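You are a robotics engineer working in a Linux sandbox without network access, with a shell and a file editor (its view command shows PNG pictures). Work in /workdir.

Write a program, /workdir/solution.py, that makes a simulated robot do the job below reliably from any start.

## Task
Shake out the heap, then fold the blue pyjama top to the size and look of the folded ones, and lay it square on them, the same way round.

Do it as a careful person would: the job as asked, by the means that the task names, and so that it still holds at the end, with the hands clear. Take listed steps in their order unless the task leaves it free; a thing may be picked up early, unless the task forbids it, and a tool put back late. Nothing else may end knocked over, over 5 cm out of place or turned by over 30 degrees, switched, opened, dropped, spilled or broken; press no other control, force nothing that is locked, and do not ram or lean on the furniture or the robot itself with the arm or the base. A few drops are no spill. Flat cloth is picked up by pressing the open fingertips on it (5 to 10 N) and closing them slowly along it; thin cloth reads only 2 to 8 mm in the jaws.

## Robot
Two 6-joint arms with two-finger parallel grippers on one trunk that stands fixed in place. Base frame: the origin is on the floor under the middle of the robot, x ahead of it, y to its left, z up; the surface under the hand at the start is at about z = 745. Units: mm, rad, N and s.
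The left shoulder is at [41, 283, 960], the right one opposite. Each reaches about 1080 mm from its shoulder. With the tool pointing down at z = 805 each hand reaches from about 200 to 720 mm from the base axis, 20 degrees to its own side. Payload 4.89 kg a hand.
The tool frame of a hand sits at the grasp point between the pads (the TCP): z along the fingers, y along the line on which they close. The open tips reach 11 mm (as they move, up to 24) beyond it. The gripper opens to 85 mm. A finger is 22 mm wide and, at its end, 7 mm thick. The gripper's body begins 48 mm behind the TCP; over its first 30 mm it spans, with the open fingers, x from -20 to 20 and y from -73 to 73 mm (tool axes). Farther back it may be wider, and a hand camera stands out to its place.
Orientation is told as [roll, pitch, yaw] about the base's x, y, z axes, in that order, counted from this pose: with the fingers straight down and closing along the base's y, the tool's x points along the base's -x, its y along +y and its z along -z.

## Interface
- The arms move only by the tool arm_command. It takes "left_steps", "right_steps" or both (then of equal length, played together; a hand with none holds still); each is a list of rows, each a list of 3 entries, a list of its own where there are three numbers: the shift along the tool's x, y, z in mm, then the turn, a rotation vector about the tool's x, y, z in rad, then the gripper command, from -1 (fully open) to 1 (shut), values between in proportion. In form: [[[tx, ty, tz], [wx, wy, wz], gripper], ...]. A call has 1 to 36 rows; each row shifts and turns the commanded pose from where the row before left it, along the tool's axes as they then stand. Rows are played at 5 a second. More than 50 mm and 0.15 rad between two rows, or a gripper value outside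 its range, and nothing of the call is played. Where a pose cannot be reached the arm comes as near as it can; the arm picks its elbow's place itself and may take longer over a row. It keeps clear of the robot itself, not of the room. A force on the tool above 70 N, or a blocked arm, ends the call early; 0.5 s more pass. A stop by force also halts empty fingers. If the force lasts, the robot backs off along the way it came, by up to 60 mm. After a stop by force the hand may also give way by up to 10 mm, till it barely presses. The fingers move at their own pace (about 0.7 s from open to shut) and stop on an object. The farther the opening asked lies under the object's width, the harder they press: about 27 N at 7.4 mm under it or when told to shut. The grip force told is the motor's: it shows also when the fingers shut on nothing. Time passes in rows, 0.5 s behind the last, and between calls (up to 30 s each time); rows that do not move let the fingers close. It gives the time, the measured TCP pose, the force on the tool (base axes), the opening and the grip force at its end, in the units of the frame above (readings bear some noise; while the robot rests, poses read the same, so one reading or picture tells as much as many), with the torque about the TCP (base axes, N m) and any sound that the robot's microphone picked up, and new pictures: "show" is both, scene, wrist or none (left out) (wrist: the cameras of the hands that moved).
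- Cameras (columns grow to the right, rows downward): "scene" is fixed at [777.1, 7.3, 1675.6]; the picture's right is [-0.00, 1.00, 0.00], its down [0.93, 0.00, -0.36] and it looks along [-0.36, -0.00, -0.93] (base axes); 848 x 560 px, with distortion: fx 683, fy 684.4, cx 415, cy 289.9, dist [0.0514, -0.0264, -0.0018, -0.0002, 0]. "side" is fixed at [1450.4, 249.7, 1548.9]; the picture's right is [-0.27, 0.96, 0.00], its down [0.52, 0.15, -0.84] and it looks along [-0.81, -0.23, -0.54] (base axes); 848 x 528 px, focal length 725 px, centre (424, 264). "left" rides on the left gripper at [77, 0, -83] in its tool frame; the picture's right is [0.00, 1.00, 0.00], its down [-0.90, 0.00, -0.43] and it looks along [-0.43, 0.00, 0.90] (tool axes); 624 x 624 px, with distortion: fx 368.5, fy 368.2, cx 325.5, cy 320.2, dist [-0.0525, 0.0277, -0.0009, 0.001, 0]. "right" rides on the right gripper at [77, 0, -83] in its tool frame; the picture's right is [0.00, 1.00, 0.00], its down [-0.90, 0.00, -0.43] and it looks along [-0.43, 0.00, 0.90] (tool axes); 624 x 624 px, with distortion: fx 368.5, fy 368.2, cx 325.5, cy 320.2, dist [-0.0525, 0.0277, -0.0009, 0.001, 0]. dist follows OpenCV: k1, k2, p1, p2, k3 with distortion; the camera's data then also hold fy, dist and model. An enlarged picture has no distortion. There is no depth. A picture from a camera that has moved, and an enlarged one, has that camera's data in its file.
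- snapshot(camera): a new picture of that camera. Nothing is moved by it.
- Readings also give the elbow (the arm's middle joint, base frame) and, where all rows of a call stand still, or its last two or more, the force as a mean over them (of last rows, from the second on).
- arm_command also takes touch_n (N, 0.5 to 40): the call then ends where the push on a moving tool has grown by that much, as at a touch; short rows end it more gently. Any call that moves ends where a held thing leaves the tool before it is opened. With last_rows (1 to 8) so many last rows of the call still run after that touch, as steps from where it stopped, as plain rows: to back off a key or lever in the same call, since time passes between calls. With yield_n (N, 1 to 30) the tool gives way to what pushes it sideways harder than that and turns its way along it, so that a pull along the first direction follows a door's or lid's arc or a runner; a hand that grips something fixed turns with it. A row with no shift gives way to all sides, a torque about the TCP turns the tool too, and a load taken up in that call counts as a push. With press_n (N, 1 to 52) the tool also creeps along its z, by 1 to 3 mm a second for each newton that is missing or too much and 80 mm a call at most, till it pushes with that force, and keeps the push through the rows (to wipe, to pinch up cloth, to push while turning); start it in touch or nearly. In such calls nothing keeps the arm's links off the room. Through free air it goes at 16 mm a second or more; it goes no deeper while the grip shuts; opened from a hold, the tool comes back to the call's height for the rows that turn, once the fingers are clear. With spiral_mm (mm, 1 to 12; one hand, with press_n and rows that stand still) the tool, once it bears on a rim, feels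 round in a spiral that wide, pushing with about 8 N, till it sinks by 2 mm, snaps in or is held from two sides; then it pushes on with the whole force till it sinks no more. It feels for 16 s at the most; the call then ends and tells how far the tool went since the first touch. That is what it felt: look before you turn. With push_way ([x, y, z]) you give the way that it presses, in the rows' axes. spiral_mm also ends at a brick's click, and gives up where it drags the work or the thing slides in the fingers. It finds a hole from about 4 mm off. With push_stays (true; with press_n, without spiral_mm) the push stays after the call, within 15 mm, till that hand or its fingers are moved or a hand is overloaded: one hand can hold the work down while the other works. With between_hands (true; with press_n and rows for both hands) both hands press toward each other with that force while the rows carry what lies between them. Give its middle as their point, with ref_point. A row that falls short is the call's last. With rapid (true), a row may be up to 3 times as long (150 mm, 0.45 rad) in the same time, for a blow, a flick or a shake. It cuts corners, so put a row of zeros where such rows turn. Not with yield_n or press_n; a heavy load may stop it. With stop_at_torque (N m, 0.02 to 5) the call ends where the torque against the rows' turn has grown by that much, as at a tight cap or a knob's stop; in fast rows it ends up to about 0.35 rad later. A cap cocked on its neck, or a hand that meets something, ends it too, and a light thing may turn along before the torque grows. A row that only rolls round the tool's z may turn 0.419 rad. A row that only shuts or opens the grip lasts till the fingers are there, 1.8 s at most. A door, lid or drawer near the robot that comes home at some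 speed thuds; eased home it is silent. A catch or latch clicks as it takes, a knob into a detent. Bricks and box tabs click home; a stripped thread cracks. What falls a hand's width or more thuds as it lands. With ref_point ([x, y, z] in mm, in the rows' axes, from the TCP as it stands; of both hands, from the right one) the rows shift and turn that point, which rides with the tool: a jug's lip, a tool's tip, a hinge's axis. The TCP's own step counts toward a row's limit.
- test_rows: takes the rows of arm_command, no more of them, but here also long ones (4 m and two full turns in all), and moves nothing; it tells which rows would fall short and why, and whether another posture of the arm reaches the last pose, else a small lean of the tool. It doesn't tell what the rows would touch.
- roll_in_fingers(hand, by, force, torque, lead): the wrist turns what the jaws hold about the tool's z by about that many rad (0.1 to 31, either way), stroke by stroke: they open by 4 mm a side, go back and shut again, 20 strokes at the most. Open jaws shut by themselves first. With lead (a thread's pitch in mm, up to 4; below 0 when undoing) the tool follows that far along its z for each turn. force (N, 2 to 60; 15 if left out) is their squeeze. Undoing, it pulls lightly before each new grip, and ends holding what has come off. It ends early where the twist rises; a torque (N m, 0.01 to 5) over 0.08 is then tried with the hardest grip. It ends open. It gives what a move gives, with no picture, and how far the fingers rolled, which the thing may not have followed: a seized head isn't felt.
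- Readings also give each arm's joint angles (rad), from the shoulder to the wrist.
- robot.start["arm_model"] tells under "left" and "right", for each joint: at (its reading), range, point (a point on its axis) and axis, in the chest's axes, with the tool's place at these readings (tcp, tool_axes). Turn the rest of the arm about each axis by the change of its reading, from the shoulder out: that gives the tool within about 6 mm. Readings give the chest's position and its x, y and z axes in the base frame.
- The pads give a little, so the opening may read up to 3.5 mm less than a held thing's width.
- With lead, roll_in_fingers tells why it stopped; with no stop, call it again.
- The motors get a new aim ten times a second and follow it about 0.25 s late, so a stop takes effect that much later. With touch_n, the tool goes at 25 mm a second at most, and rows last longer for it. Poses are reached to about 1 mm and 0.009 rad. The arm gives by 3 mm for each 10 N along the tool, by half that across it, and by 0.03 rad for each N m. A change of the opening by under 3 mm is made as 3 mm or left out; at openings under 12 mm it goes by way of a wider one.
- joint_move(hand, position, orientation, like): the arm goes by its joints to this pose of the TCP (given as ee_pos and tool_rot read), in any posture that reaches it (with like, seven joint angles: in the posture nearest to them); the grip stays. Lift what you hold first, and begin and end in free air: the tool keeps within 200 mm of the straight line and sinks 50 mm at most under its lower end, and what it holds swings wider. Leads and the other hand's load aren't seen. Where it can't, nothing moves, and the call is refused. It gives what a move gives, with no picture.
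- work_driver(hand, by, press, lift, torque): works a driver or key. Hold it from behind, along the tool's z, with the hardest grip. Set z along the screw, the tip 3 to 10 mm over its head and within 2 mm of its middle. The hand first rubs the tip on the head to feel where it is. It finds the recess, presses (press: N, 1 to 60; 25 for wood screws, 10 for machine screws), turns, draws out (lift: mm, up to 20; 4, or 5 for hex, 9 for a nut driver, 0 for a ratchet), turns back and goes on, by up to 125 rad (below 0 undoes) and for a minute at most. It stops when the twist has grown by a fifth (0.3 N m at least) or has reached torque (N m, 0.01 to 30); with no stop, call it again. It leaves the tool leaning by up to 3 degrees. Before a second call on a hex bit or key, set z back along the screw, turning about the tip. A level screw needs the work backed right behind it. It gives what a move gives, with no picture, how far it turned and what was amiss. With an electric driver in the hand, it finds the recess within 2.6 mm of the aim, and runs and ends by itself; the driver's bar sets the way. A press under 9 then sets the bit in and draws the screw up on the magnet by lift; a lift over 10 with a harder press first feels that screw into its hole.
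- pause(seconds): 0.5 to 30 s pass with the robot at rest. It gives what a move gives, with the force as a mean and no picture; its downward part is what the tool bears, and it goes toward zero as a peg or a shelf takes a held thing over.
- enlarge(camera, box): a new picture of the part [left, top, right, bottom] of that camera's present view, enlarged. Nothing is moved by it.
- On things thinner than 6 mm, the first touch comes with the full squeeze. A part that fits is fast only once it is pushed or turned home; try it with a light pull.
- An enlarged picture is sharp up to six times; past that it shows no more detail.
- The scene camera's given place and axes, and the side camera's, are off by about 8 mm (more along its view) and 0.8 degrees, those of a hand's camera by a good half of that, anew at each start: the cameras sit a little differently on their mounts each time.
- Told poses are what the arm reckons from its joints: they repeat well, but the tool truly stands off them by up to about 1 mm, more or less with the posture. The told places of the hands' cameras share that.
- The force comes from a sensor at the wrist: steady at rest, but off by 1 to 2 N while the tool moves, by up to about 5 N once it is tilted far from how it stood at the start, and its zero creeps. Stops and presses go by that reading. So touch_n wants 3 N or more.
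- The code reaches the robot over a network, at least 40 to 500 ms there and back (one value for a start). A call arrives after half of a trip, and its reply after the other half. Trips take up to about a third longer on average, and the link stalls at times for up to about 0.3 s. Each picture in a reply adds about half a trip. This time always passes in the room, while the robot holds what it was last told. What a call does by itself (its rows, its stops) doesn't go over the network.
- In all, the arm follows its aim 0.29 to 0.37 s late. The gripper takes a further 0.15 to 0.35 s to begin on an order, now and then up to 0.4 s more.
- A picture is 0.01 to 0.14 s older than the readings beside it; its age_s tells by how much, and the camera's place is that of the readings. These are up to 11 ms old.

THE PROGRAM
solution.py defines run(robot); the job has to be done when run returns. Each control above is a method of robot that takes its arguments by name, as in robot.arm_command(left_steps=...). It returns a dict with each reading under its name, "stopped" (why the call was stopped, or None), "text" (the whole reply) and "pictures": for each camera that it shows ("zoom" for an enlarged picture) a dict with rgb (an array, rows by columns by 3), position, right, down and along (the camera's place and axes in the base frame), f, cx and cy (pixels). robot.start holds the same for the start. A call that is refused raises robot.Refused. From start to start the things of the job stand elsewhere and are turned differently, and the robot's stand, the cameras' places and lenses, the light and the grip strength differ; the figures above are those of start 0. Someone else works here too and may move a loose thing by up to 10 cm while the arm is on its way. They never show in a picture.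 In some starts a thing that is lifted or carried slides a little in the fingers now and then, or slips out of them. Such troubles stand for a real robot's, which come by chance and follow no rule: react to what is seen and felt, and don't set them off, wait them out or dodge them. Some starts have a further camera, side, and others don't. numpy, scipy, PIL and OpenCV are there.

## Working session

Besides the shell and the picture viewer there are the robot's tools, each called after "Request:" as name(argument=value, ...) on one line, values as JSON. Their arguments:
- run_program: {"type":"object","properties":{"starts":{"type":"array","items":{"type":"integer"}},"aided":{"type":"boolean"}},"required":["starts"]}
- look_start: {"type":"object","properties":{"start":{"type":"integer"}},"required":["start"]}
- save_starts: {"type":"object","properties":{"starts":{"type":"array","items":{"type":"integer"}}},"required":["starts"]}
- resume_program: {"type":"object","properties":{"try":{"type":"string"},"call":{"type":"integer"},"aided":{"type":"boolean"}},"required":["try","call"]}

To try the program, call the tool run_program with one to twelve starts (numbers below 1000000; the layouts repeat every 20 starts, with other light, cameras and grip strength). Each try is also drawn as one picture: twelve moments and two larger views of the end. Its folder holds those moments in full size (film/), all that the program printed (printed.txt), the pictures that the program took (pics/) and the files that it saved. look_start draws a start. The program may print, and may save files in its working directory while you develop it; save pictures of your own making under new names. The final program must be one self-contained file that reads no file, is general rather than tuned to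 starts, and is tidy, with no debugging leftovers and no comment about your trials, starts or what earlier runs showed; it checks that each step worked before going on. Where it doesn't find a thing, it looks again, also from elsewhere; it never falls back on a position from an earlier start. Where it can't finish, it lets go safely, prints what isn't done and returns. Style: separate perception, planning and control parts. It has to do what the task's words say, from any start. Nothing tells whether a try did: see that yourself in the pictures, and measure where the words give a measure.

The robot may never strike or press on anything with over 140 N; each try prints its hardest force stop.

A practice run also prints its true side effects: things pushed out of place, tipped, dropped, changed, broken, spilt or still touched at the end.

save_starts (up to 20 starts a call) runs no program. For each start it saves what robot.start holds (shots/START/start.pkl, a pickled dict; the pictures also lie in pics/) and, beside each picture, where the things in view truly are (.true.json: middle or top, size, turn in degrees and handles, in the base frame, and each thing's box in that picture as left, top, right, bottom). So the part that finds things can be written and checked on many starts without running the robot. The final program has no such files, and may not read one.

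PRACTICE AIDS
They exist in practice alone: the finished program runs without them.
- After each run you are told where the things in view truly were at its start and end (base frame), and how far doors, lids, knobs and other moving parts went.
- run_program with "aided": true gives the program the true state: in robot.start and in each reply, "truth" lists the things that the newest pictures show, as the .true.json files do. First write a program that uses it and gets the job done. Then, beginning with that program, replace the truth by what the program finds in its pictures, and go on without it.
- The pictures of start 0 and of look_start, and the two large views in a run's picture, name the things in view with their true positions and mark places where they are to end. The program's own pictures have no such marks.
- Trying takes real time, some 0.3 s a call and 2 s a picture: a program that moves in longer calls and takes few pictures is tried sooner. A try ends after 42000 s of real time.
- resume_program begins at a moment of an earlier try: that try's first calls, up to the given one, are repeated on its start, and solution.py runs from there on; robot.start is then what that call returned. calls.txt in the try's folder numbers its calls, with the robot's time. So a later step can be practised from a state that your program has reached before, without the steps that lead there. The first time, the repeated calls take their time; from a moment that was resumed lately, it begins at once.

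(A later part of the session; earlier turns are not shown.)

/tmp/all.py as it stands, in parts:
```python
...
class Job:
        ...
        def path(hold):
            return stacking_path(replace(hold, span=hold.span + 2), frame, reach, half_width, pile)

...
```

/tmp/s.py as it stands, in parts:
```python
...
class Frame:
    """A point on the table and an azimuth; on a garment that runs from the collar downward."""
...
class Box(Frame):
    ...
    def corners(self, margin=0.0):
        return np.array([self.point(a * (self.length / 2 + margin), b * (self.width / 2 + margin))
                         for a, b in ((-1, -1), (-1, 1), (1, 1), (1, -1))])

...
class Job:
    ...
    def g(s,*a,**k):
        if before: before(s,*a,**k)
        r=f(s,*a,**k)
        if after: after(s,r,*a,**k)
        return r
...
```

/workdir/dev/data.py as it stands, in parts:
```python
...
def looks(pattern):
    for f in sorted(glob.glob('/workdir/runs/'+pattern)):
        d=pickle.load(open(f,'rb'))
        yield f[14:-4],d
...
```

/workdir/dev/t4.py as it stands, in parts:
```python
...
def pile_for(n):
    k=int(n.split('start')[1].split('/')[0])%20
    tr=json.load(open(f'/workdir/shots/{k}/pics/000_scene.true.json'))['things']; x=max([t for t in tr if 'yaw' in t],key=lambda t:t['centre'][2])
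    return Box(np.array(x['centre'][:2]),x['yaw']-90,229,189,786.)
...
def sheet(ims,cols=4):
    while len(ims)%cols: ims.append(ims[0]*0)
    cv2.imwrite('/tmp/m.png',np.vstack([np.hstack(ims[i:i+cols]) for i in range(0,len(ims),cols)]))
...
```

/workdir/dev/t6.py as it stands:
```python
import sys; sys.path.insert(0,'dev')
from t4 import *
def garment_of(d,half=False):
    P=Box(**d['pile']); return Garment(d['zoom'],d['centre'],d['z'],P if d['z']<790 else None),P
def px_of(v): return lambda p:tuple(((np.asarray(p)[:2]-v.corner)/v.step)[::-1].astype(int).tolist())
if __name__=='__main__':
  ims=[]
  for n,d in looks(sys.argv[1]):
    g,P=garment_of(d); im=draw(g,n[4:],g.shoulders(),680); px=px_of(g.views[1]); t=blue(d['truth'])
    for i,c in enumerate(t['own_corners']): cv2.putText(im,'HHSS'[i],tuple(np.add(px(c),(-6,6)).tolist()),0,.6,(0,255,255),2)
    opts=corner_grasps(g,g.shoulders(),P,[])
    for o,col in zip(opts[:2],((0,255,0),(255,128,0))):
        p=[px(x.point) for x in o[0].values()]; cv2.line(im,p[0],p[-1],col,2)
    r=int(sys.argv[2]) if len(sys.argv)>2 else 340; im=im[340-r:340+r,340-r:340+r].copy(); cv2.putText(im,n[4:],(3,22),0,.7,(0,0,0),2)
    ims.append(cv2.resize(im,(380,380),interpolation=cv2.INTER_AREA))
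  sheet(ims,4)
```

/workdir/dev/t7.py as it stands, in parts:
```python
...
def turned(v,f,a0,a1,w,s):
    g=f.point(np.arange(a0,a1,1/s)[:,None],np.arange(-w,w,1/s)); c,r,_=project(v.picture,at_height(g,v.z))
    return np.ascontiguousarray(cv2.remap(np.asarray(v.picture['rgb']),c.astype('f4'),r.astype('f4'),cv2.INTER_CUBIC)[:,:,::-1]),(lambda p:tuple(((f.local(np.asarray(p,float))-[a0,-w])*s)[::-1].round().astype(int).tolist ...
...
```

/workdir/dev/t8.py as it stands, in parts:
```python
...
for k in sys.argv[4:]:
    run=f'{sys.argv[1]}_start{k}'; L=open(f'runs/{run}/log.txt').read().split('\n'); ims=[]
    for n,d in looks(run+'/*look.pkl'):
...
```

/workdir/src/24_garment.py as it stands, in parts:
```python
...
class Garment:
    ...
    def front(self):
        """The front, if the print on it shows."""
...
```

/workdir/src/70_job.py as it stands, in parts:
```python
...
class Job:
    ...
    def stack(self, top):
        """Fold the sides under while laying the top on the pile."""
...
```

Request:
run_program(starts=[221,222,224,226,230,232,233,234,236,241,242,244], aided=true)

```text
start 221: the program ran to its end; ended at 210 s after 112 calls; force stops 0; side effects: none; picture: runs/016_start221/film.png
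truly, at the start (base frame, mm): blue pyjama top middle [743.0, -206.0, 777.0], its own corners (two of the hem, then the upper outer ends) [[672.0, -156.0, 747.0], [740.0, -198.0, 746.0], [707.0, -310.0, 746.0], [755.0, -114.0, 746.0]], the middle of its top edge [786.0, -289.0, 747.0], 21% lying open; folded pyjama top middle [581.0, -45.0, 776.0], turned 123.0 degrees; folded pyjama top middle [573.0, -43.0, 755.0], turned 120.0 degrees
truly, at the end (base frame, mm): blue pyjama top middle [585.0, -45.0, 800.0], its own corners (two of the hem, then the upper outer ends) [[516.0, -102.0, 788.0], [496.0, -65.0, 788.0], [588.0, -57.0, 803.0], [562.0, -27.0, 790.0]], the middle of its top edge [479.0, -109.0, 806.0], 28% lying open; folded pyjama top middle [581.0, -45.0, 776.0], turned 123.0 degrees; folded pyjama top middle [573.0, -43.0, 755.0], turned 120.0 degrees
The top lies folded on the pile.

start 222: the program ran to its end; ended at 177 s after 106 calls; force stops 0; side effects: none; picture: runs/016_start222/film.png
truly, at the start (base frame, mm): blue pyjama top middle [743.0, -206.0, 777.0], its own corners (two of the hem, then the upper outer ends) [[672.0, -156.0, 747.0], [740.0, -198.0, 746.0], [707.0, -310.0, 746.0], [755.0, -113.0, 746.0]], the middle of its top edge [786.0, -289.0, 747.0], 21% lying open; folded pyjama top middle [544.0, 21.0, 776.0], turned 143.0 degrees; folded pyjama top middle [536.0, 20.0, 755.0], turned 140.0 degrees
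truly, at the end (base frame, mm): blue pyjama top middle [553.0, 26.0, 799.0], its own corners (two of the hem, then the upper outer ends) [[515.0, -53.0, 788.0], [498.0, -33.0, 788.0], [560.0, 3.0, 796.0], [516.0, 32.0, 787.0]], the middle of its top edge [477.0, -73.0, 788.0], 28% lying open; folded pyjama top middle [544.0, 21.0, 776.0], turned 143.0 degrees; folded pyjama top middle [536.0, 20.0, 755.0], turned 140.0 degrees
The top lies folded on the pile.

start 224: the program ran to its end; ended at 193 s after 106 calls; force stops 0; side effects: none; picture: runs/016_start224/film.png
truly, at the start (base frame, mm): blue pyjama top middle [707.0, -242.0, 777.0], its own corners (two of the hem, then the upper outer ends) [[636.0, -192.0, 747.0], [704.0, -233.0, 746.0], [672.0, -345.0, 746.0], [719.0, -149.0, 746.0]], the middle of its top edge [751.0, -325.0, 747.0], 21% lying open; folded pyjama top middle [544.0, -78.0, 776.0], turned 132.0 degrees; folded pyjama top middle [535.0, -78.0, 755.0], turned 129.0 degrees
truly, at the end (base frame, mm): blue pyjama top middle [549.0, -75.0, 800.0], its own corners (two of the hem, then the upper outer ends) [[499.0, -131.0, 789.0], [465.0, -116.0, 788.0], [558.0, -107.0, 795.0], [517.0, -62.0, 791.0]], the middle of its top edge [455.0, -155.0, 797.0], 29% lying open; folded pyjama top middle [544.0, -78.0, 776.0], turned 132.0 degrees; folded pyjama top middle [535.0, -78.0, 755.0], turned 129.0 degrees
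The top lies folded on the pile.

start 226: the program ran to its end; ended at 212 s after 106 calls; force stops 0; side effects: none; picture: runs/016_start226/film.png
truly, at the start (base frame, mm): blue pyjama top middle [743.0, -206.0, 777.0], its own corners (two of the hem, then the upper outer ends) [[672.0, -156.0, 747.0], [740.0, -198.0, 746.0], [707.0, -310.0, 746.0], [755.0, -113.0, 746.0]], the middle of its top edge [786.0, -289.0, 747.0], 21% lying open; folded pyjama top middle [559.0, 8.0, 776.0], turned 125.0 degrees; folded pyjama top middle [550.0, 9.0, 755.0], turned 122.0 degrees
truly, at the end (base frame, mm): blue pyjama top middle [563.0, 16.0, 804.0], its own corners (two of the hem, then the upper outer ends) [[507.0, -2.0, 789.0], [476.0, -23.0, 788.0], [575.0, -5.0, 808.0], [543.0, 15.0, 788.0]], the middle of its top edge [458.0, -59.0, 793.0], 29% lying open; folded pyjama top middle [559.0, 8.0, 776.0], turned 125.0 degrees; folded pyjama top middle [550.0, 9.0, 755.0], turned 122.0 degrees
Looking again, as its collar and front don't lie smooth on top

start 230: the program ran to its end; ended at 182 s after 108 calls; force stops 0; side effects: none; picture: runs/016_start230/film.png
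truly, at the start (base frame, mm): blue pyjama top middle [672.0, -277.0, 777.0], its own corners (two of the hem, then the upper outer ends) [[601.0, -227.0, 747.0], [669.0, -268.0, 746.0], [636.0, -380.0, 746.0], [684.0, -184.0, 746.0]], the middle of its top edge [716.0, -360.0, 747.0], 21% lying open; folded pyjama top middle [438.0, -58.0, 776.0], turned 134.0 degrees; folded pyjama top middle [430.0, -59.0, 755.0], turned 131.0 degrees
truly, at the end (base frame, mm): blue pyjama top middle [444.0, -53.0, 801.0], its own corners (two of the hem, then the upper outer ends) [[390.0, -106.0, 788.0], [360.0, -98.0, 788.0], [448.0, -78.0, 806.0], [423.0, -53.0, 787.0]], the middle of its top edge [354.0, -136.0, 792.0], 28% lying open; folded pyjama top middle [438.0, -58.0, 776.0], turned 134.0 degrees; folded pyjama top middle [430.0, -59.0, 755.0], turned 131.0 degrees
The top lies folded on the pile.

start 232: the program ran to its end; ended at 217 s after 126 calls; force stops 0; side effects: none; picture: runs/016_start232/film.png
truly, at the start (base frame, mm): blue pyjama top middle [778.0, -242.0, 777.0], its own corners (two of the hem, then the upper outer ends) [[707.0, -192.0, 747.0], [775.0, -233.0, 746.0], [742.0, -345.0, 746.0], [790.0, -149.0, 746.0]], the middle of its top edge [822.0, -325.0, 747.0], 21% lying open; folded pyjama top middle [589.0, -11.0, 776.0], turned 141.0 degrees; folded pyjama top middle [581.0, -13.0, 755.0], turned 138.0 degrees
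truly, at the end (base frame, mm): blue pyjama top middle [936.0, -190.0, 754.0], its own corners (two of the hem, then the upper outer ends) [[692.0, -177.0, 747.0], [860.0, -366.0, 749.0], [1044.0, -262.0, 756.0], [884.0, 1.0, 769.0]], the middle of its top edge [1044.0, -186.0, 764.0], 69% lying open; folded pyjama top middle [589.0, -11.0, 776.0], turned 141.0 degrees; folded pyjama top middle [581.0, -13.0, 755.0], turned 138.0 degrees

start 233: the program ran to its end; ended at 186 s after 106 calls; force stops 0; side effects: none; picture: runs/016_start233/film.png
truly, at the start (base frame, mm): blue pyjama top middle [707.0, -312.0, 777.0], its own corners (two of the hem, then the upper outer ends) [[636.0, -263.0, 747.0], [704.0, -304.0, 746.0], [672.0, -416.0, 746.0], [719.0, -220.0, 746.0]], the middle of its top edge [751.0, -395.0, 747.0], 21% lying open; folded pyjama top middle [536.0, -105.0, 776.0], turned 140.0 degrees
truly, at the end (base frame, mm): blue pyjama top middle [552.0, -89.0, 806.0], its own corners (two of the hem, then the upper outer ends) [[502.0, -130.0, 788.0], [490.0, -145.0, 788.0], [563.0, -107.0, 811.0], [523.0, -90.0, 787.0]], the middle of its top edge [466.0, -191.0, 790.0], 29% lying open; folded pyjama top middle [536.0, -105.0, 776.0], turned 140.0 degrees; folded pyjama top middle [528.0, -106.0, 755.0], turned 138.0 degrees
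Looking again, as it sticks out over the pile

start 234: the program ran to its end; ended at 181 s after 107 calls; force stops 0; side effects: none; picture: runs/016_start234/film.png
truly, at the start (base frame, mm): blue pyjama top middle [743.0, -206.0, 777.0], its own corners (two of the hem, then the upper outer ends) [[672.0, -156.0, 747.0], [740.0, -198.0, 746.0], [707.0, -310.0, 746.0], [755.0, -114.0, 746.0]], the middle of its top edge [786.0, -289.0, 747.0], 21% lying open; folded pyjama top middle [526.0, 32.0, 776.0], turned 142.0 degrees; folded pyjama top middle [518.0, 31.0, 755.0], turned 139.0 degrees
truly, at the end (base frame, mm): blue pyjama top middle [543.0, 42.0, 802.0], its own corners (two of the hem, then the upper outer ends) [[496.0, 0.0, 790.0], [503.0, -11.0, 796.0], [554.0, 12.0, 806.0], [524.0, 43.0, 787.0]], the middle of its top edge [457.0, -54.0, 788.0], 30% lying open; folded pyjama top middle [526.0, 32.0, 776.0], turned 142.0 degrees; folded pyjama top middle [518.0, 31.0, 755.0], turned 139.0 degrees
Looking again, as it sticks out over the pile

start 236: the program ran to its end; ended at 177 s after 106 calls; force stops 0; side effects: none; picture: runs/016_start236/film.png
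truly, at the start (base frame, mm): blue pyjama top middle [778.0, -241.0, 777.0], its own corners (two of the hem, then the upper outer ends) [[707.0, -192.0, 747.0], [775.0, -233.0, 746.0], [742.0, -345.0, 746.0], [790.0, -149.0, 746.0]], the middle of its top edge [822.0, -325.0, 747.0], 21% lying open; folded pyjama top middle [607.0, -49.0, 776.0], turned 125.0 degrees; folded pyjama top middle [599.0, -48.0, 755.0], turned 122.0 degrees
truly, at the end (base frame, mm): blue pyjama top middle [604.0, -54.0, 801.0], its own corners (two of the hem, then the upper outer ends) [[529.0, -115.0, 788.0], [496.0, -70.0, 789.0], [614.0, -79.0, 804.0], [598.0, -37.0, 794.0]], the middle of its top edge [505.0, -115.0, 805.0], 27% lying open; folded pyjama top middle [607.0, -49.0, 776.0], turned 125.0 degrees; folded pyjama top middle [599.0, -48.0, 755.0], turned 122.0 degrees
The top lies folded on the pile.

start 241: the program ran to its end; ended at 189 s after 106 calls; force stops 0; side effects: none; picture: runs/016_start241/film.png
truly, at the start (base frame, mm): blue pyjama top middle [743.0, -206.0, 777.0], its own corners (two of the hem, then the upper outer ends) [[672.0, -156.0, 747.0], [740.0, -198.0, 746.0], [707.0, -310.0, 746.0], [755.0, -114.0, 746.0]], the middle of its top edge [786.0, -289.0, 747.0], 21% lying open; folded pyjama top middle [581.0, -45.0, 776.0], turned 123.0 degrees; folded pyjama top middle [573.0, -43.0, 755.0], turned 120.0 degrees
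truly, at the end (base frame, mm): blue pyjama top middle [582.0, -41.0, 800.0], its own corners (two of the hem, then the upper outer ends) [[517.0, -88.0, 788.0], [468.0, -60.0, 788.0], [579.0, -7.0, 800.0], [551.0, -32.0, 792.0]], the middle of its top edge [477.0, -103.0, 789.0], 29% lying open; folded pyjama top middle [581.0, -45.0, 776.0], turned 123.0 degrees; folded pyjama top middle [573.0, -43.0, 755.0], turned 120.0 degrees
The top lies folded on the pile.

start 242: the program ran to its end; ended at 230 s after 133 calls; force stops 0; side effects: none; picture: runs/016_start242/film.png
truly, at the start (base frame, mm): blue pyjama top middle [743.0, -206.0, 777.0], its own corners (two of the hem, then the upper outer ends) [[672.0, -156.0, 747.0], [740.0, -198.0, 746.0], [707.0, -310.0, 746.0], [755.0, -113.0, 746.0]], the middle of its top edge [786.0, -289.0, 747.0], 21% lying open; folded pyjama top middle [544.0, 21.0, 776.0], turned 143.0 degrees; folded pyjama top middle [536.0, 20.0, 755.0], turned 140.0 degrees
truly, at the end (base frame, mm): blue pyjama top middle [550.0, 30.0, 803.0], its own corners (two of the hem, then the upper outer ends) [[475.0, -31.0, 788.0], [479.0, 8.0, 789.0], [521.0, 81.0, 796.0], [542.0, 6.0, 793.0]], the middle of its top edge [493.0, -54.0, 795.0], 28% lying open; folded pyjama top middle [544.0, 21.0, 776.0], turned 143.0 degrees; folded pyjama top middle [536.0, 20.0, 755.0], turned 140.0 degrees
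Looking again, as the cloth slipped from the fingers
The top lies folded on the pile.

start 244: the program ran to its end; ended at 175 s after 106 calls; force stops 0; side effects: none; picture: runs/016_start244/film.png
truly, at the start (base frame, mm): blue pyjama top middle [707.0, -241.0, 777.0], its own corners (two of the hem, then the upper outer ends) [[636.0, -192.0, 747.0], [704.0, -233.0, 746.0], [672.0, -345.0, 746.0], [719.0, -149.0, 746.0]], the middle of its top edge [751.0, -325.0, 747.0], 21% lying open; folded pyjama top middle [544.0, -78.0, 776.0], turned 132.0 degrees; folded pyjama top middle [535.0, -78.0, 755.0], turned 129.0 degrees
truly, at the end (base frame, mm): blue pyjama top middle [546.0, -73.0, 802.0], its own corners (two of the hem, then the upper outer ends) [[492.0, -140.0, 788.0], [490.0, -106.0, 791.0], [547.0, -81.0, 802.0], [522.0, -59.0, 788.0]], the middle of its top edge [450.0, -154.0, 790.0], 29% lying open; folded pyjama top middle [544.0, -78.0, 776.0], turned 132.0 degrees; folded pyjama top middle [535.0, -78.0, 755.0], turned 129.0 degrees
The top lies folded on the pile.
```

```bash
cd /workdir; for k in 221 222 224 226 230 232 233 234 236 241 242 244; do echo "== $k $(grep VARIANT runs/016_start$k/log.txt)"; grep -E '^HALF|^PRINT|_half|_look' runs/016_start$k/log.txt | cut -c1-130; done; cat > dev/t16.py <<'EOF'
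"half fold over stack, by variant"
import sys; sys.path.insert(0,'dev')
from t7 import *
cols=[]
for k in sys.argv[2:]:
    run=f'{sys.argv[1]}_start{k}'; col=[]
    for kind in('half','stack'):
        L=list(looks(f'{run}/*{kind}.pkl'))
        if not L: col.append(np.zeros((240 if kind=='half' else 320,320,3),'u1')); continue
        n,d=L[-1]; g,P=garment_of(d); v=g.views[1]
        if kind=='half': im,px=turned(v,g.front.frame if g.front else Frame(g.centre-[100,0],0.),-50,250,200,.8)
        else:
            T=pile_for(n); im,px=turned(v,T,-145,145,145,320/290); im=cv2.resize(im,(320,320)); cv2.polylines(im,[np.array([px(c) for c in T.corners()])],True,(0,0,255),1)
        cv2.putText(im,k,(3,16),0,.6,(0,0,255),2); col.append(im)
    cols.append(np.vstack(col))
sheet(cols,6)
EOF
python3 dev/t16.py 016 221 230 236 222 232 241 224 233 242 226 234 244 && echo ok
```

```text
== 221 VARIANT 1
03_look open 0.19 shoulders None print None neck None
04_look open 0.68 shoulders None print ([1134, 88], 158) neck 0.0
05_look open 0.81 shoulders ([721, 308], -43, np.False_, np.float64(4.9)) print None neck None
06_half open 0.45 shoulders None print ([882, 108], 127) neck 0.99
HALF fold 201 collar -13 hem 2 slope -0.01 False
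PRINT The top lies folded on the pile.
== 222 VARIANT 2
03_look open 0.18 shoulders None print None neck None
04_look open 0.67 shoulders None print ([1188, -6], -174) neck 0.0
05_look open 0.81 shoulders ([742, -215], 19, np.False_, np.float64(5.2)) print None neck None
06_half open 0.48 shoulders ([911, -7], 161, np.True_, np.float64(5.8)) print ([921, -8], 164) neck 1.0
HALF fold 210 collar -15 hem 20 slope 0.08 False
PRINT The top lies folded on the pile.
== 224 VARIANT 3
03_look open 0.19 shoulders None print None neck None
04_look open 0.66 shoulders None print ([1206, 76], -173) neck 0.01
05_look open 0.80 shoulders ([691, 161], -4, np.False_, np.float64(4.1)) print None neck None
06_half open 0.47 shoulders ([844, 161], 133, np.True_, np.float64(5.2)) print ([850, 146], 133) neck 1.0
HALF fold 212 collar -13 hem 23 slope -0.02 False
PRINT The top lies folded on the pile.
== 226 VARIANT 4
03_look open 0.20 shoulders None print None neck None
04_look open 0.68 shoulders None print None neck None
05_look open 0.89 shoulders ([734, -324], 38, np.False_, np.float64(4.0)) print None neck None
06_half open 0.51 shoulders None print ([935, -95], 156) neck 1.0
HALF fold 210 collar -23 hem 19 slope -0.07 False
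PRINT Looking again, as its collar and front don't lie smooth on top
== 230 VARIANT 1
03_look open 0.19 shoulders None print None neck None
04_look open 0.66 shoulders None print ([1101, 67], -172) neck 0.0
05_look open 0.85 shoulders ([673, -107], 2, np.False_, np.float64(5.7)) print None neck None
06_half open 0.46 shoulders ([817, 140], 135, np.True_, np.float64(8.0)) print ([825, 133], 136) neck 1.0
HALF fold 207 collar -20 hem 14 slope 0.03 False
PRINT The top lies folded on the pile.
== 232 VARIANT 2
03_look open 0.19 shoulders None print None neck None
04_look open 0.67 shoulders None print ([1173, -90], -155) neck 0.0
05_look open 0.81 shoulders None print None neck None
06_look open 0.70 shoulders None print ([1085, -121], -153) neck 0.15
07_look open 0.64 shoulders None print None neck None
== 233 VARIANT 3
03_look open 0.19 shoulders None print None neck None
04_look open 0.66 shoulders None print None neck None
05_look open 0.86 shoulders ([711, 250], -46, np.False_, np.float64(4.0)) print None neck None
06_half open 0.47 shoulders ([852, 98], 134, np.True_, np.float64(7.1)) print ([848, 90], 133) neck 1.0
HALF fold 204 collar -25 hem 8 slope 0.00 False
PRINT Looking again, as it sticks out over the pile
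== 234 VARIANT 4
03_look open 0.19 shoulders None print None neck None
04_look open 0.68 shoulders None print ([1160, -26], 177) neck 0.0
05_look open 0.86 shoulders ([718, -243], 19, np.False_, np.float64(2.8)) print None neck None
06_half open 0.49 shoulders ([911, 21], 158, np.True_, np.float64(7.8)) print ([925, 27], 161) neck 0.92
HALF fold 210 collar -16 hem 20 slope 0.04 False
PRINT Looking again, as it sticks out over the pile
== 236 VARIANT 1
03_look open 0.19 shoulders None print None neck None
04_look open 0.67 shoulders None print ([1107, 79], 151) neck 0.0
05_look open 0.81 shoulders ([726, 320], -44, np.False_, np.float64(3.1)) print None neck None
06_half open 0.44 shoulders None print ([860, 155], 136) neck 1.0
HALF fold 198 collar -17 hem -4 slope -0.01 False
PRINT The top lies folded on the pile.
== 241 VARIANT 2
03_look open 0.19 shoulders None print None neck None
04_look open 0.66 shoulders None print None neck None
05_look open 0.84 shoulders ([707, 314], -42, np.False_, np.float64(3.0)) print None neck None
06_half open 0.46 shoulders ([894, 85], 124, np.True_, np.float64(6.9)) print ([903, 78], 122) neck 1.0
HALF fold 209 collar -18 hem 18 slope -0.06 False
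PRINT The top lies folded on the pile.
== 242 VARIANT 3
03_look open 0.19 shoulders None print None neck None
PRINT Looking again, as the cloth slipped from the fingers
04_look open 0.37 shoulders None print None neck None
05_look open 0.40 shoulders None print None neck None
06_look open 0.84 shoulders ([898, -341], 92, np.True_, np.float64(4.2)) print ([891, -364], 92) neck 0.99
07_half open 0.41 shoulders None print ([727, -271], 53) neck 0.94
HALF fold 214 collar 0 hem 44 slope 0.05 True
PRINT The top lies folded on the pile.
== 244 VARIANT 4
03_look open 0.19 shoulders None print None neck None
04_look open 0.68 shoulders None print ([1185, -28], -173) neck 0.0
05_look open 0.83 shoulders ([691, 219], -21, np.False_, np.float64(7.2)) print None neck None
06_half open 0.46 shoulders ([816, 181], 135, np.True_, np.float64(7.2)) print ([819, 171], 135) neck 1.0
HALF fold 211 collar -22 hem 23 slope -0.00 False
PRINT The top lies folded on the pile.
ok
```

View /tmp/m.png

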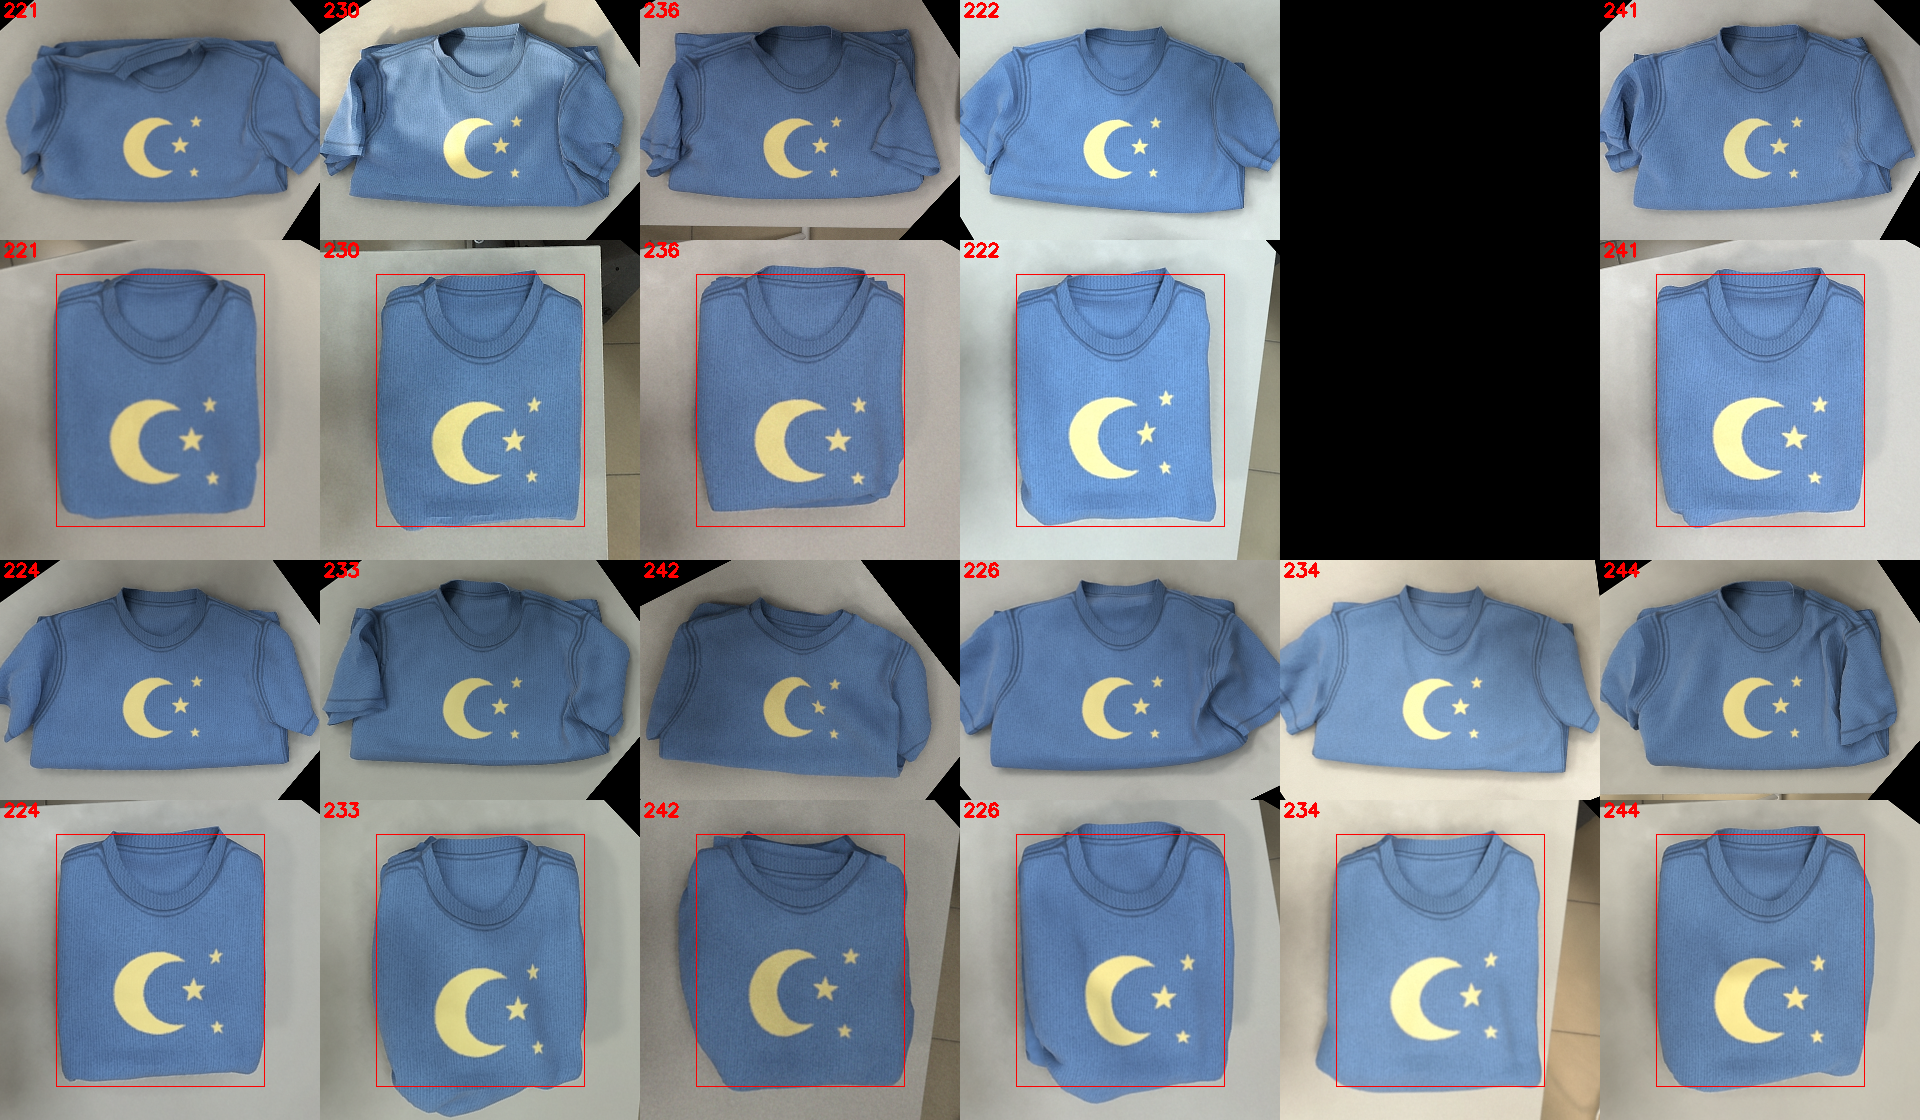

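```bash
cd /workdir; python3 dev/t7.py '016_*/*stack.pkl' 4 | cut -c1-250; python3 - <<'EOF'
import sys; sys.path.insert(0,'dev')
from t7 import *
ims=[]
for k in (233,226,242,234):
    n,d=list(looks(f'016_start{k}/*stack.pkl'))[-1]
    for p in d['zoom']:
        ims.append(cv2.resize(np.ascontiguousarray(np.asarray(p['rgb'])[:,:,::-1]),(480,480),interpolation=cv2.INTER_AREA))
sheet(ims,4)
EOF
ls runs/016_start233 runs/016_start233/film
```

```text
016_start221/07_stack corners [[100, -88], [98, 83], [-100, 88], [-100, -90]] neck [-120.    2.] top 827.0 c [ 3. -2.] 0.28 ('print', array([-99.,   1.]), 0.6, 'out', np.float64(14.0), 'pile', array([ 3., -2.]), np.float64(-0.5))
016_start222/07_stack corners [[-98, -93], [101, -89], [113, 83], [-98, 84]] neck [-115.   -3.] top 825.0 c [ 9. -4.] 0.28 ('print', array([-104.,   -3.]), 1.1, 'out', np.float64(8.0), 'pile', array([-0., -2.]), np.float64(0.7))
016_start224/07_stack corners [[104, -87], [102, 87], [-96, 96], [-100, -85]] neck [-118.    2.] top 827.0 c [ 6. -1.] 0.29 ('print', array([-106.,    6.]), 0.6, 'out', np.float64(12.0), 'pile', array([ 2., -0.]), np.float64(0.5))
016_start226/07_stack corners [[108, -55], [105, 92], [-104, 89], [-98, -85]] neck [-121.    3.] top 844.0 c [8. 4.] 0.29 ('print', array([-103.,   17.]), -1.9, 'out', np.float64(15.0), 'pile', array([1., 1.]), np.float64(0.3))
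016_start230/07_stack corners [[-98, -84], [106, -77], [112, 87], [-89, 96]] neck [-115.    2.] top 829.0 c [ 8. -1.] 0.28 ('print', array([-99.,   5.]), -0.2, 'out', np.float64(6.0), 'pile', array([ 2., -1.]), np.float64(0.3))
016_start233/07_stack corners [[-90, -85], [116, -63], [104, 88], [-98, 85]] neck [-112.   -2.] top 847.0 c [22. -3.] 0.29 ('print', array([-93.,   0.]), 2.0, 'out', np.float64(25.0), 'pile', array([ 3., -1.]), np.float64(0.2))
016_start234/07_stack corners [[-93, -87], [96, -113], [113, 88], [-92, 87]] neck [-110.    1.] top 827.0 c [18. -7.] 0.3 ('print', array([-103.,    1.]), 0.6, 'out', np.float64(20.0), 'pile', array([ 2., -1.]), np.float64(0.8))
016_start236/07_stack corners [[98, -83], [86, 79], [-95, 98], [-114, -77]] neck [-121.    4.] top 827.0 c [-5. -2.] 0.27 ('print', array([-100.,    8.]), -0.5, 'out', np.float64(14.0), 'pile', array([0., 0.]), np.float64(-0.3))
016_start241/07_stack corners [[102, -78], [103, 81], [-100, 94], [-102, -90]] neck [-119.    8.] top 829.0 c [3. 3.] 0.29 ('print', array([-101.,    9.]), -1.4, 'out', np.float64(11.0), 'pile', array([3., 1.]), np.float64(0.6))
016_start242/08_stack corners [[-98, -91], [106, -66], [101, 94], [-83, 87]] neck [-91.  -4.] top 832.0 c [11.  1.] 0.28 ('print', array([-109.,    4.]), -2.2, 'out', np.float64(13.0), 'pile', array([ 4., -1.]), np.float64(0.1))
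016_start244/07_stack corners [[104, -76], [105, 84], [-99, 90], [-104, -84]] neck [-121.    6.] top 830.0 c [5. 2.] 0.29 ('print', array([-101.,    4.]), 0.9, 'out', np.float64(11.0), 'pile', array([ 2., -1.]), np.float64(0.8))
runs/016_start233:
01_survey.pkl
02_pile.pkl
03_look.pkl
04_look.pkl
05_look.pkl
06_half.pkl
07_stack.pkl
calls.txt
film
film.png
log.txt
pics
printed.txt
solution.py

runs/016_start233/film:
00_0s.png
01_14s.png
02_33s.png
03_46s.png
04_58s.png
05_76s.png
06_88s.png
07_108s.png
08_125s.png
09_140s.png
10_173s.png
11_186s.png
```

View /tmp/m.png

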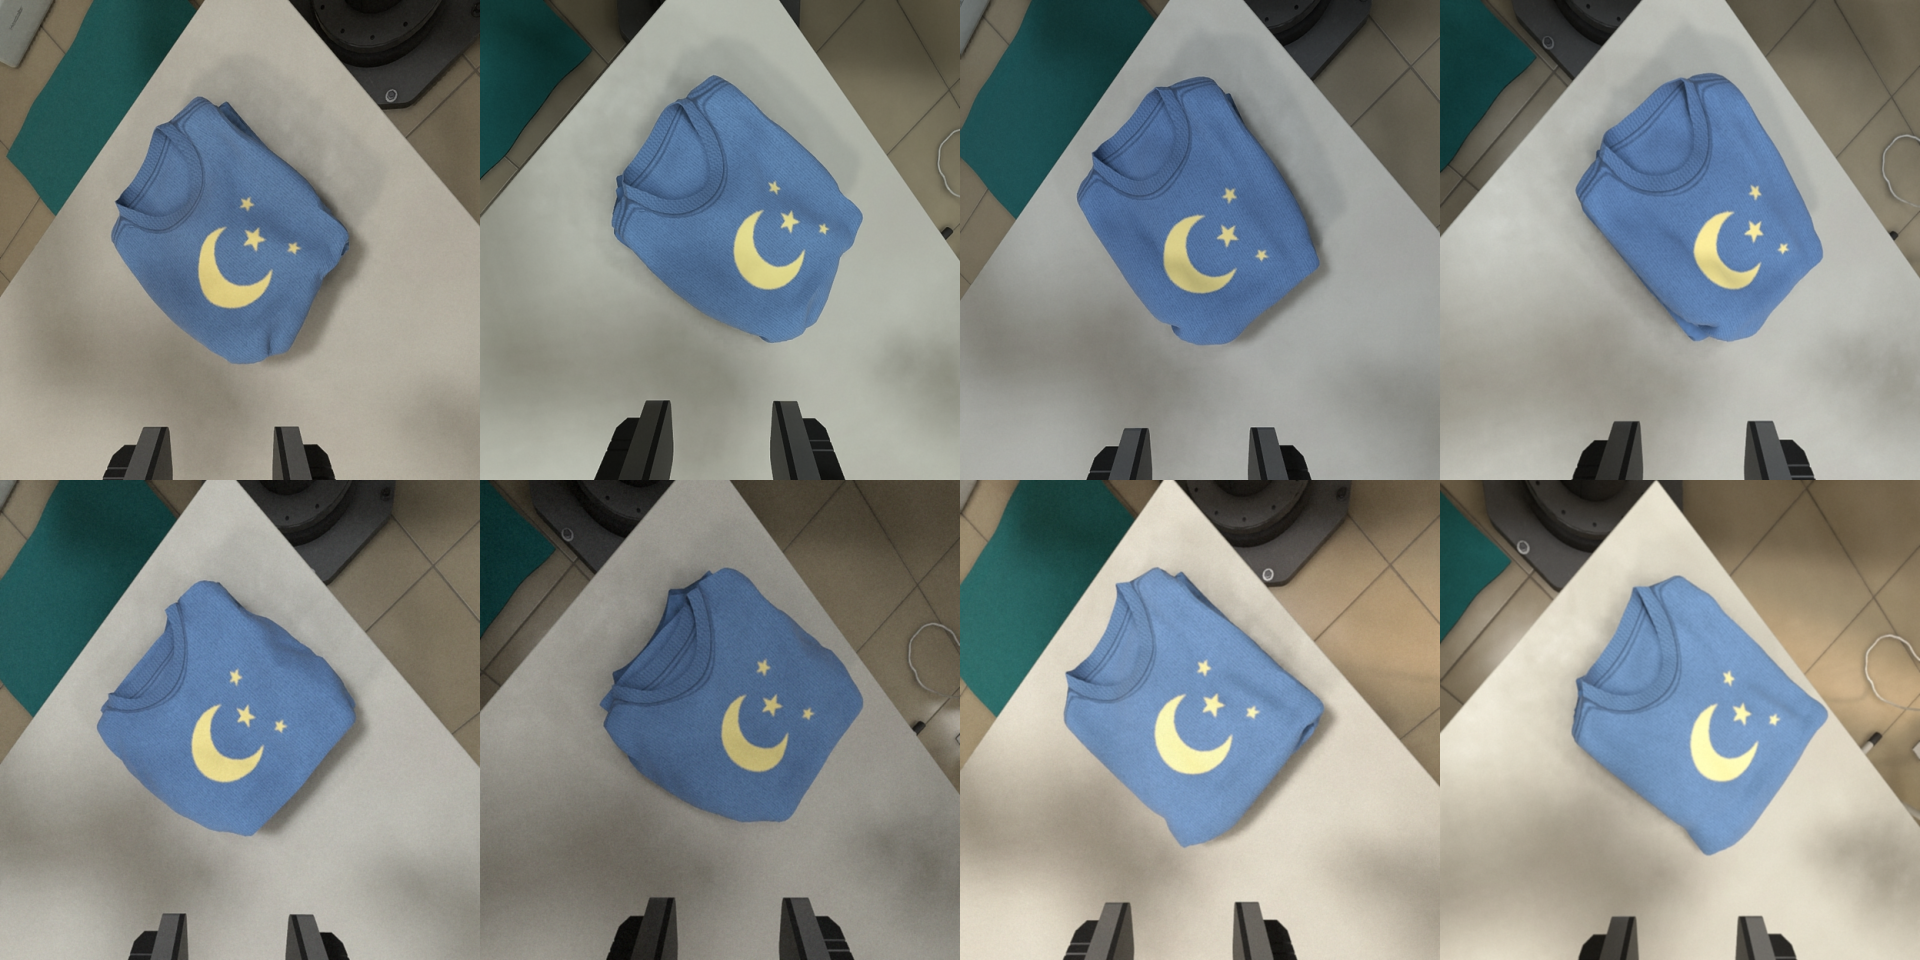

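```bash
cd /workdir; tail -32 runs/016_start233/calls.txt | cut -c1-150; sed -n '/06_half/,$p' runs/016_start233/log.txt | cut -c1-700; head -3 runs/016_start233/log.txt | cut -c1-100; grep survey runs/016_start233/log.txt; ls runs | grep -v '^01[1-6]' | tr '\n' ' '
```

```text
75 125.0 s arm_command
76 128.1 s arm_command
77 131.0 s arm_command
78 132.9 s arm_command
79 136.8 s arm_command
80 139.9 s arm_command
81 140.1 s snapshot
82 140.5 s snapshot
83 140.8 s enlarge
84 141.1 s enlarge
85 145.1 s arm_command
86 145.3 s snapshot
87 145.6 s snapshot
88 146.1 s enlarge
89 146.6 s enlarge
90 153.0 s arm_command
91 155.7 s arm_command
92 157.2 s arm_command
93 158.8 s arm_command
94 160.3 s arm_command
95 162.9 s arm_command
96 166.4 s arm_command
97 170.0 s arm_command
98 173.0 s arm_command
99 176.1 s arm_command
100 177.8 s arm_command
101 179.6 s arm_command
102 184.3 s arm_command
103 184.5 s snapshot
104 184.9 s snapshot
105 185.2 s enlarge
106 185.6 s enlarge
06_half open 0.47 shoulders ([852, 98], 134, np.True_, np.float64(7.1)) print ([848, 90], 133) neck 1.0
   truth {"centre": [781.0, 169.0, 753.0], "corners": [[955.0, 207.0, 759.0], [834.0, 351.0, 754.0], [603.0, 119.0, 759.0], [746.0, -8.0, 751.0]], "top_z": 781.0, "own_corners": [[955.0, 207.0, 759.0], [746.0, -8.0, 751.0], [678.0, 55.0, 754.0], [855.0, 271.0, 773.0]], "lies_open": 0.5, "neck": [864.0, 76.0, 759.0]}
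HALF fold 204 collar -25 hem 8 slope 0.00 False
STEP stack []
TAKE {'left': ([664, 157], 223, -47, [0, 0]), 'right': ([748, 67], 223, 133, [-3, 3])}
   t 153.0 3011 19 l:[665, 158, 827] F[-0.4, -0.5, 0.2] w37.5 f0.1 r:[751, 65, 827] F[0.0, -0.1, 0.2] w38.0 f0.1 
   t 155.7 3049 9 touch_n l:[664, 156, 784] F[-0.2, -0.1, 0.2] w37.5 f0.1 r:[750, 67, 784] F[0.4, 0.3, 0.4] w38.0 f0.0 
   t 157.2 3092 3 press_n l:[665, 157, 776] F[-0.2, -1.5, 0.9] w37.5 f0.1 r:[749, 67, 776] F[0.4, 0.1, 0.2] w38.0 f0.1 
   t 158.8 3155 3 press_n l:[664, 157, 773] F[-0.1, -0.2, 3.9] w38.0 f0.6 r:[750, 67, 772] F[0.6, -0.6, 8.0] w38.5 f0.7 
   t 160.3 3206 3 press_n l:[664, 157, 772] F[-1.3, 0.2, 7.1] w38.0 f0.4 r:[750, 67, 772] F[0.8, -0.4, 7.8] w38.5 f0.8 
   t 162.9 3311 7 press_n l:[664, 157, 774] F[0.8, -2.4, 8.3] w4.0 f20.9 r:[750, 67, 773] F[-0.9, 1.4, 8.2] w4.8 f21.1 
   route [{'l': ([700, 191, 875], -47, [0, 0]), 'r': ([786, 102, 875], 133, [0, 6])}, {'l': ([700, 191, 1117], -47, [12, 0]), 'r': ([786, 102, 1117], 133, [18, 6])}, {'l': ([628, 89, 1117], -89, [12, -6]), 'r': ([631, -4, 1117], 91, [0, 9])}, {'l': ([556, -13, 1117], -131, [0, 0]), 'r': ([476, -109, 1117], 49, [6, 0])}]
   t 166.4 3463 13 l:[667, 150, 1136] F[0.4, -0.7, -1.1] w4.0 f21.0 r:[720, 55, 1134] F[0.4, -0.1, -0.4] w4.5 f21.0 
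   t 170.0 3591 13 l:[555, -13, 1139] F[-1.1, -0.6, -0.3] w3.5 f20.7 r:[474, -108, 1138] F[1.2, 0.4, -0.8] w4.5 f20.8 
   route [{'l': ([612, -60, 1041], -134, [0, 0]), 'r': ([527, -151, 1041], 46, [6, 6])}, {'l': ([658, -98, 1001], -134, [-6, -6]), 'r': ([573, -190, 1001], 46, [0, 0])}, {'l': ([674, -112, 985], -134, [0, 0]), 'r': ([590, -203, 985], 46, [-6, 6])}, {'l': ([617, -64, 912], -131, [8, -6]), 'r': ([537, -160, 912], 49, [14, -6])}, {'l': ([571, -26, 852], -131, [17, -19]), 'r': ([491, -121, 852], 49, [23, -19])}, {'l': ([540, 0, 818], -131, [31, -26]), 'r': ([460, -96, 818], 49, [37, -26])}, {'l': ([529, 9, 810], -131, [31, -26]), 'r': ([449, -86, 810], 49, [31, -14])}]
   t 173.0 3728 10 l:[644, -86, 970] F[-1.0, -1.6, -0.2] w3.5 f20.8 r:[563, -182, 971] F[1.2, 0.8, -0.4] w4.5 f20.4 
   t 176.1 3899 11 l:[517, 18, 827] F[0.7, -1.4, -1.6] w3.5 f20.7 r:[438, -81, 828] F[2.1, -0.3, -1.7] w4.5 f20.7 
   t 177.8 3972 1 l:[517, 18, 827] F[1.2, -0.7, -1.8] w30.5 f0.1 r:[438, -81, 828] F[1.3, -0.7, -1.9] w30.5 f0.0 
   t 179.6 4013 4 l:[495, 36, 921] F[1.1, -0.6, -2.5] w30.5 f0.1 r:[415, -71, 924] F[1.0, -0.9, -1.4] w30.5 f0.2 
   t 184.3 4028 19 l:[604, 27, 1152] F[-0.2, 0.9, -0.3] w30.5 f0.1 r:[604, -182, 1149] F[-0.3, 0.1, -0.7] w30.5 f0.1 
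07_stack open 0.26 shoulders None print ([476, -175], 52) neck 1.0
   truth {"centre": [552.0, -89.0, 806.0], "corners": [[543.0, -228.0, 799.0], [659.0, -56.0, 837.0], [535.0, 32.0, 814.0], [408.0, -124.0, 797.0]], "top_z": 847.0, "own_corners": [[502.0, -130.0, 788.0], [490.0, -145.0, 788.0], [563.0, -107.0, 811.0], [523.0, -90.0, 787.0]], "lies_open": 0.29, "neck": [466.0, -191.0, 790.0]}
PRINT Looking again, as it sticks out over the pile
STEP set_down []
stopped by plan
VARIANT 3
   t 2.9 9 10 l:[554, 110, 1335] F[0.2, 0.6, -1.0] w38.0 f0.0 r:[554, -110, 1335] F[0.2, -0.9, -0.2]
   t 5.5 20 5 l:[721, 111, 1318] F[0.7, -0.1, -0.9] w38.0 f0.1 r:[722, -110, 1318] F[-0.1, -0.1, -0.
01_survey table ([919, -198], np.float64(45.0), 792, 1044, 745) pile ([539, -102], np.float64(50.7), 215, 180, 782) heap [708, -332] offsets [[8.4, -0.4], [7.6, 5.8]]
002_start0 003_start0 003_start1 003_start10 003_start11 003_start2 003_start3 003_start4 003_start5 003_start6 003_start7 003_start8 003_start9 004_start0 004_start1 004_start2 004_start3 004_start5 004_start7 005_start0 006_start1 007_start0 007_start2 007_start20 007_start22 007_start42 007_start62 008_start0 009_start0 009_start10 009_start16 009_start2 009_start7 009_start8 010_start1 010_start10 010_start11 010_start20 010_start22 010_start3 010_start4 010_start5 010_start6 010_start7 010_start8 010_start9 
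```

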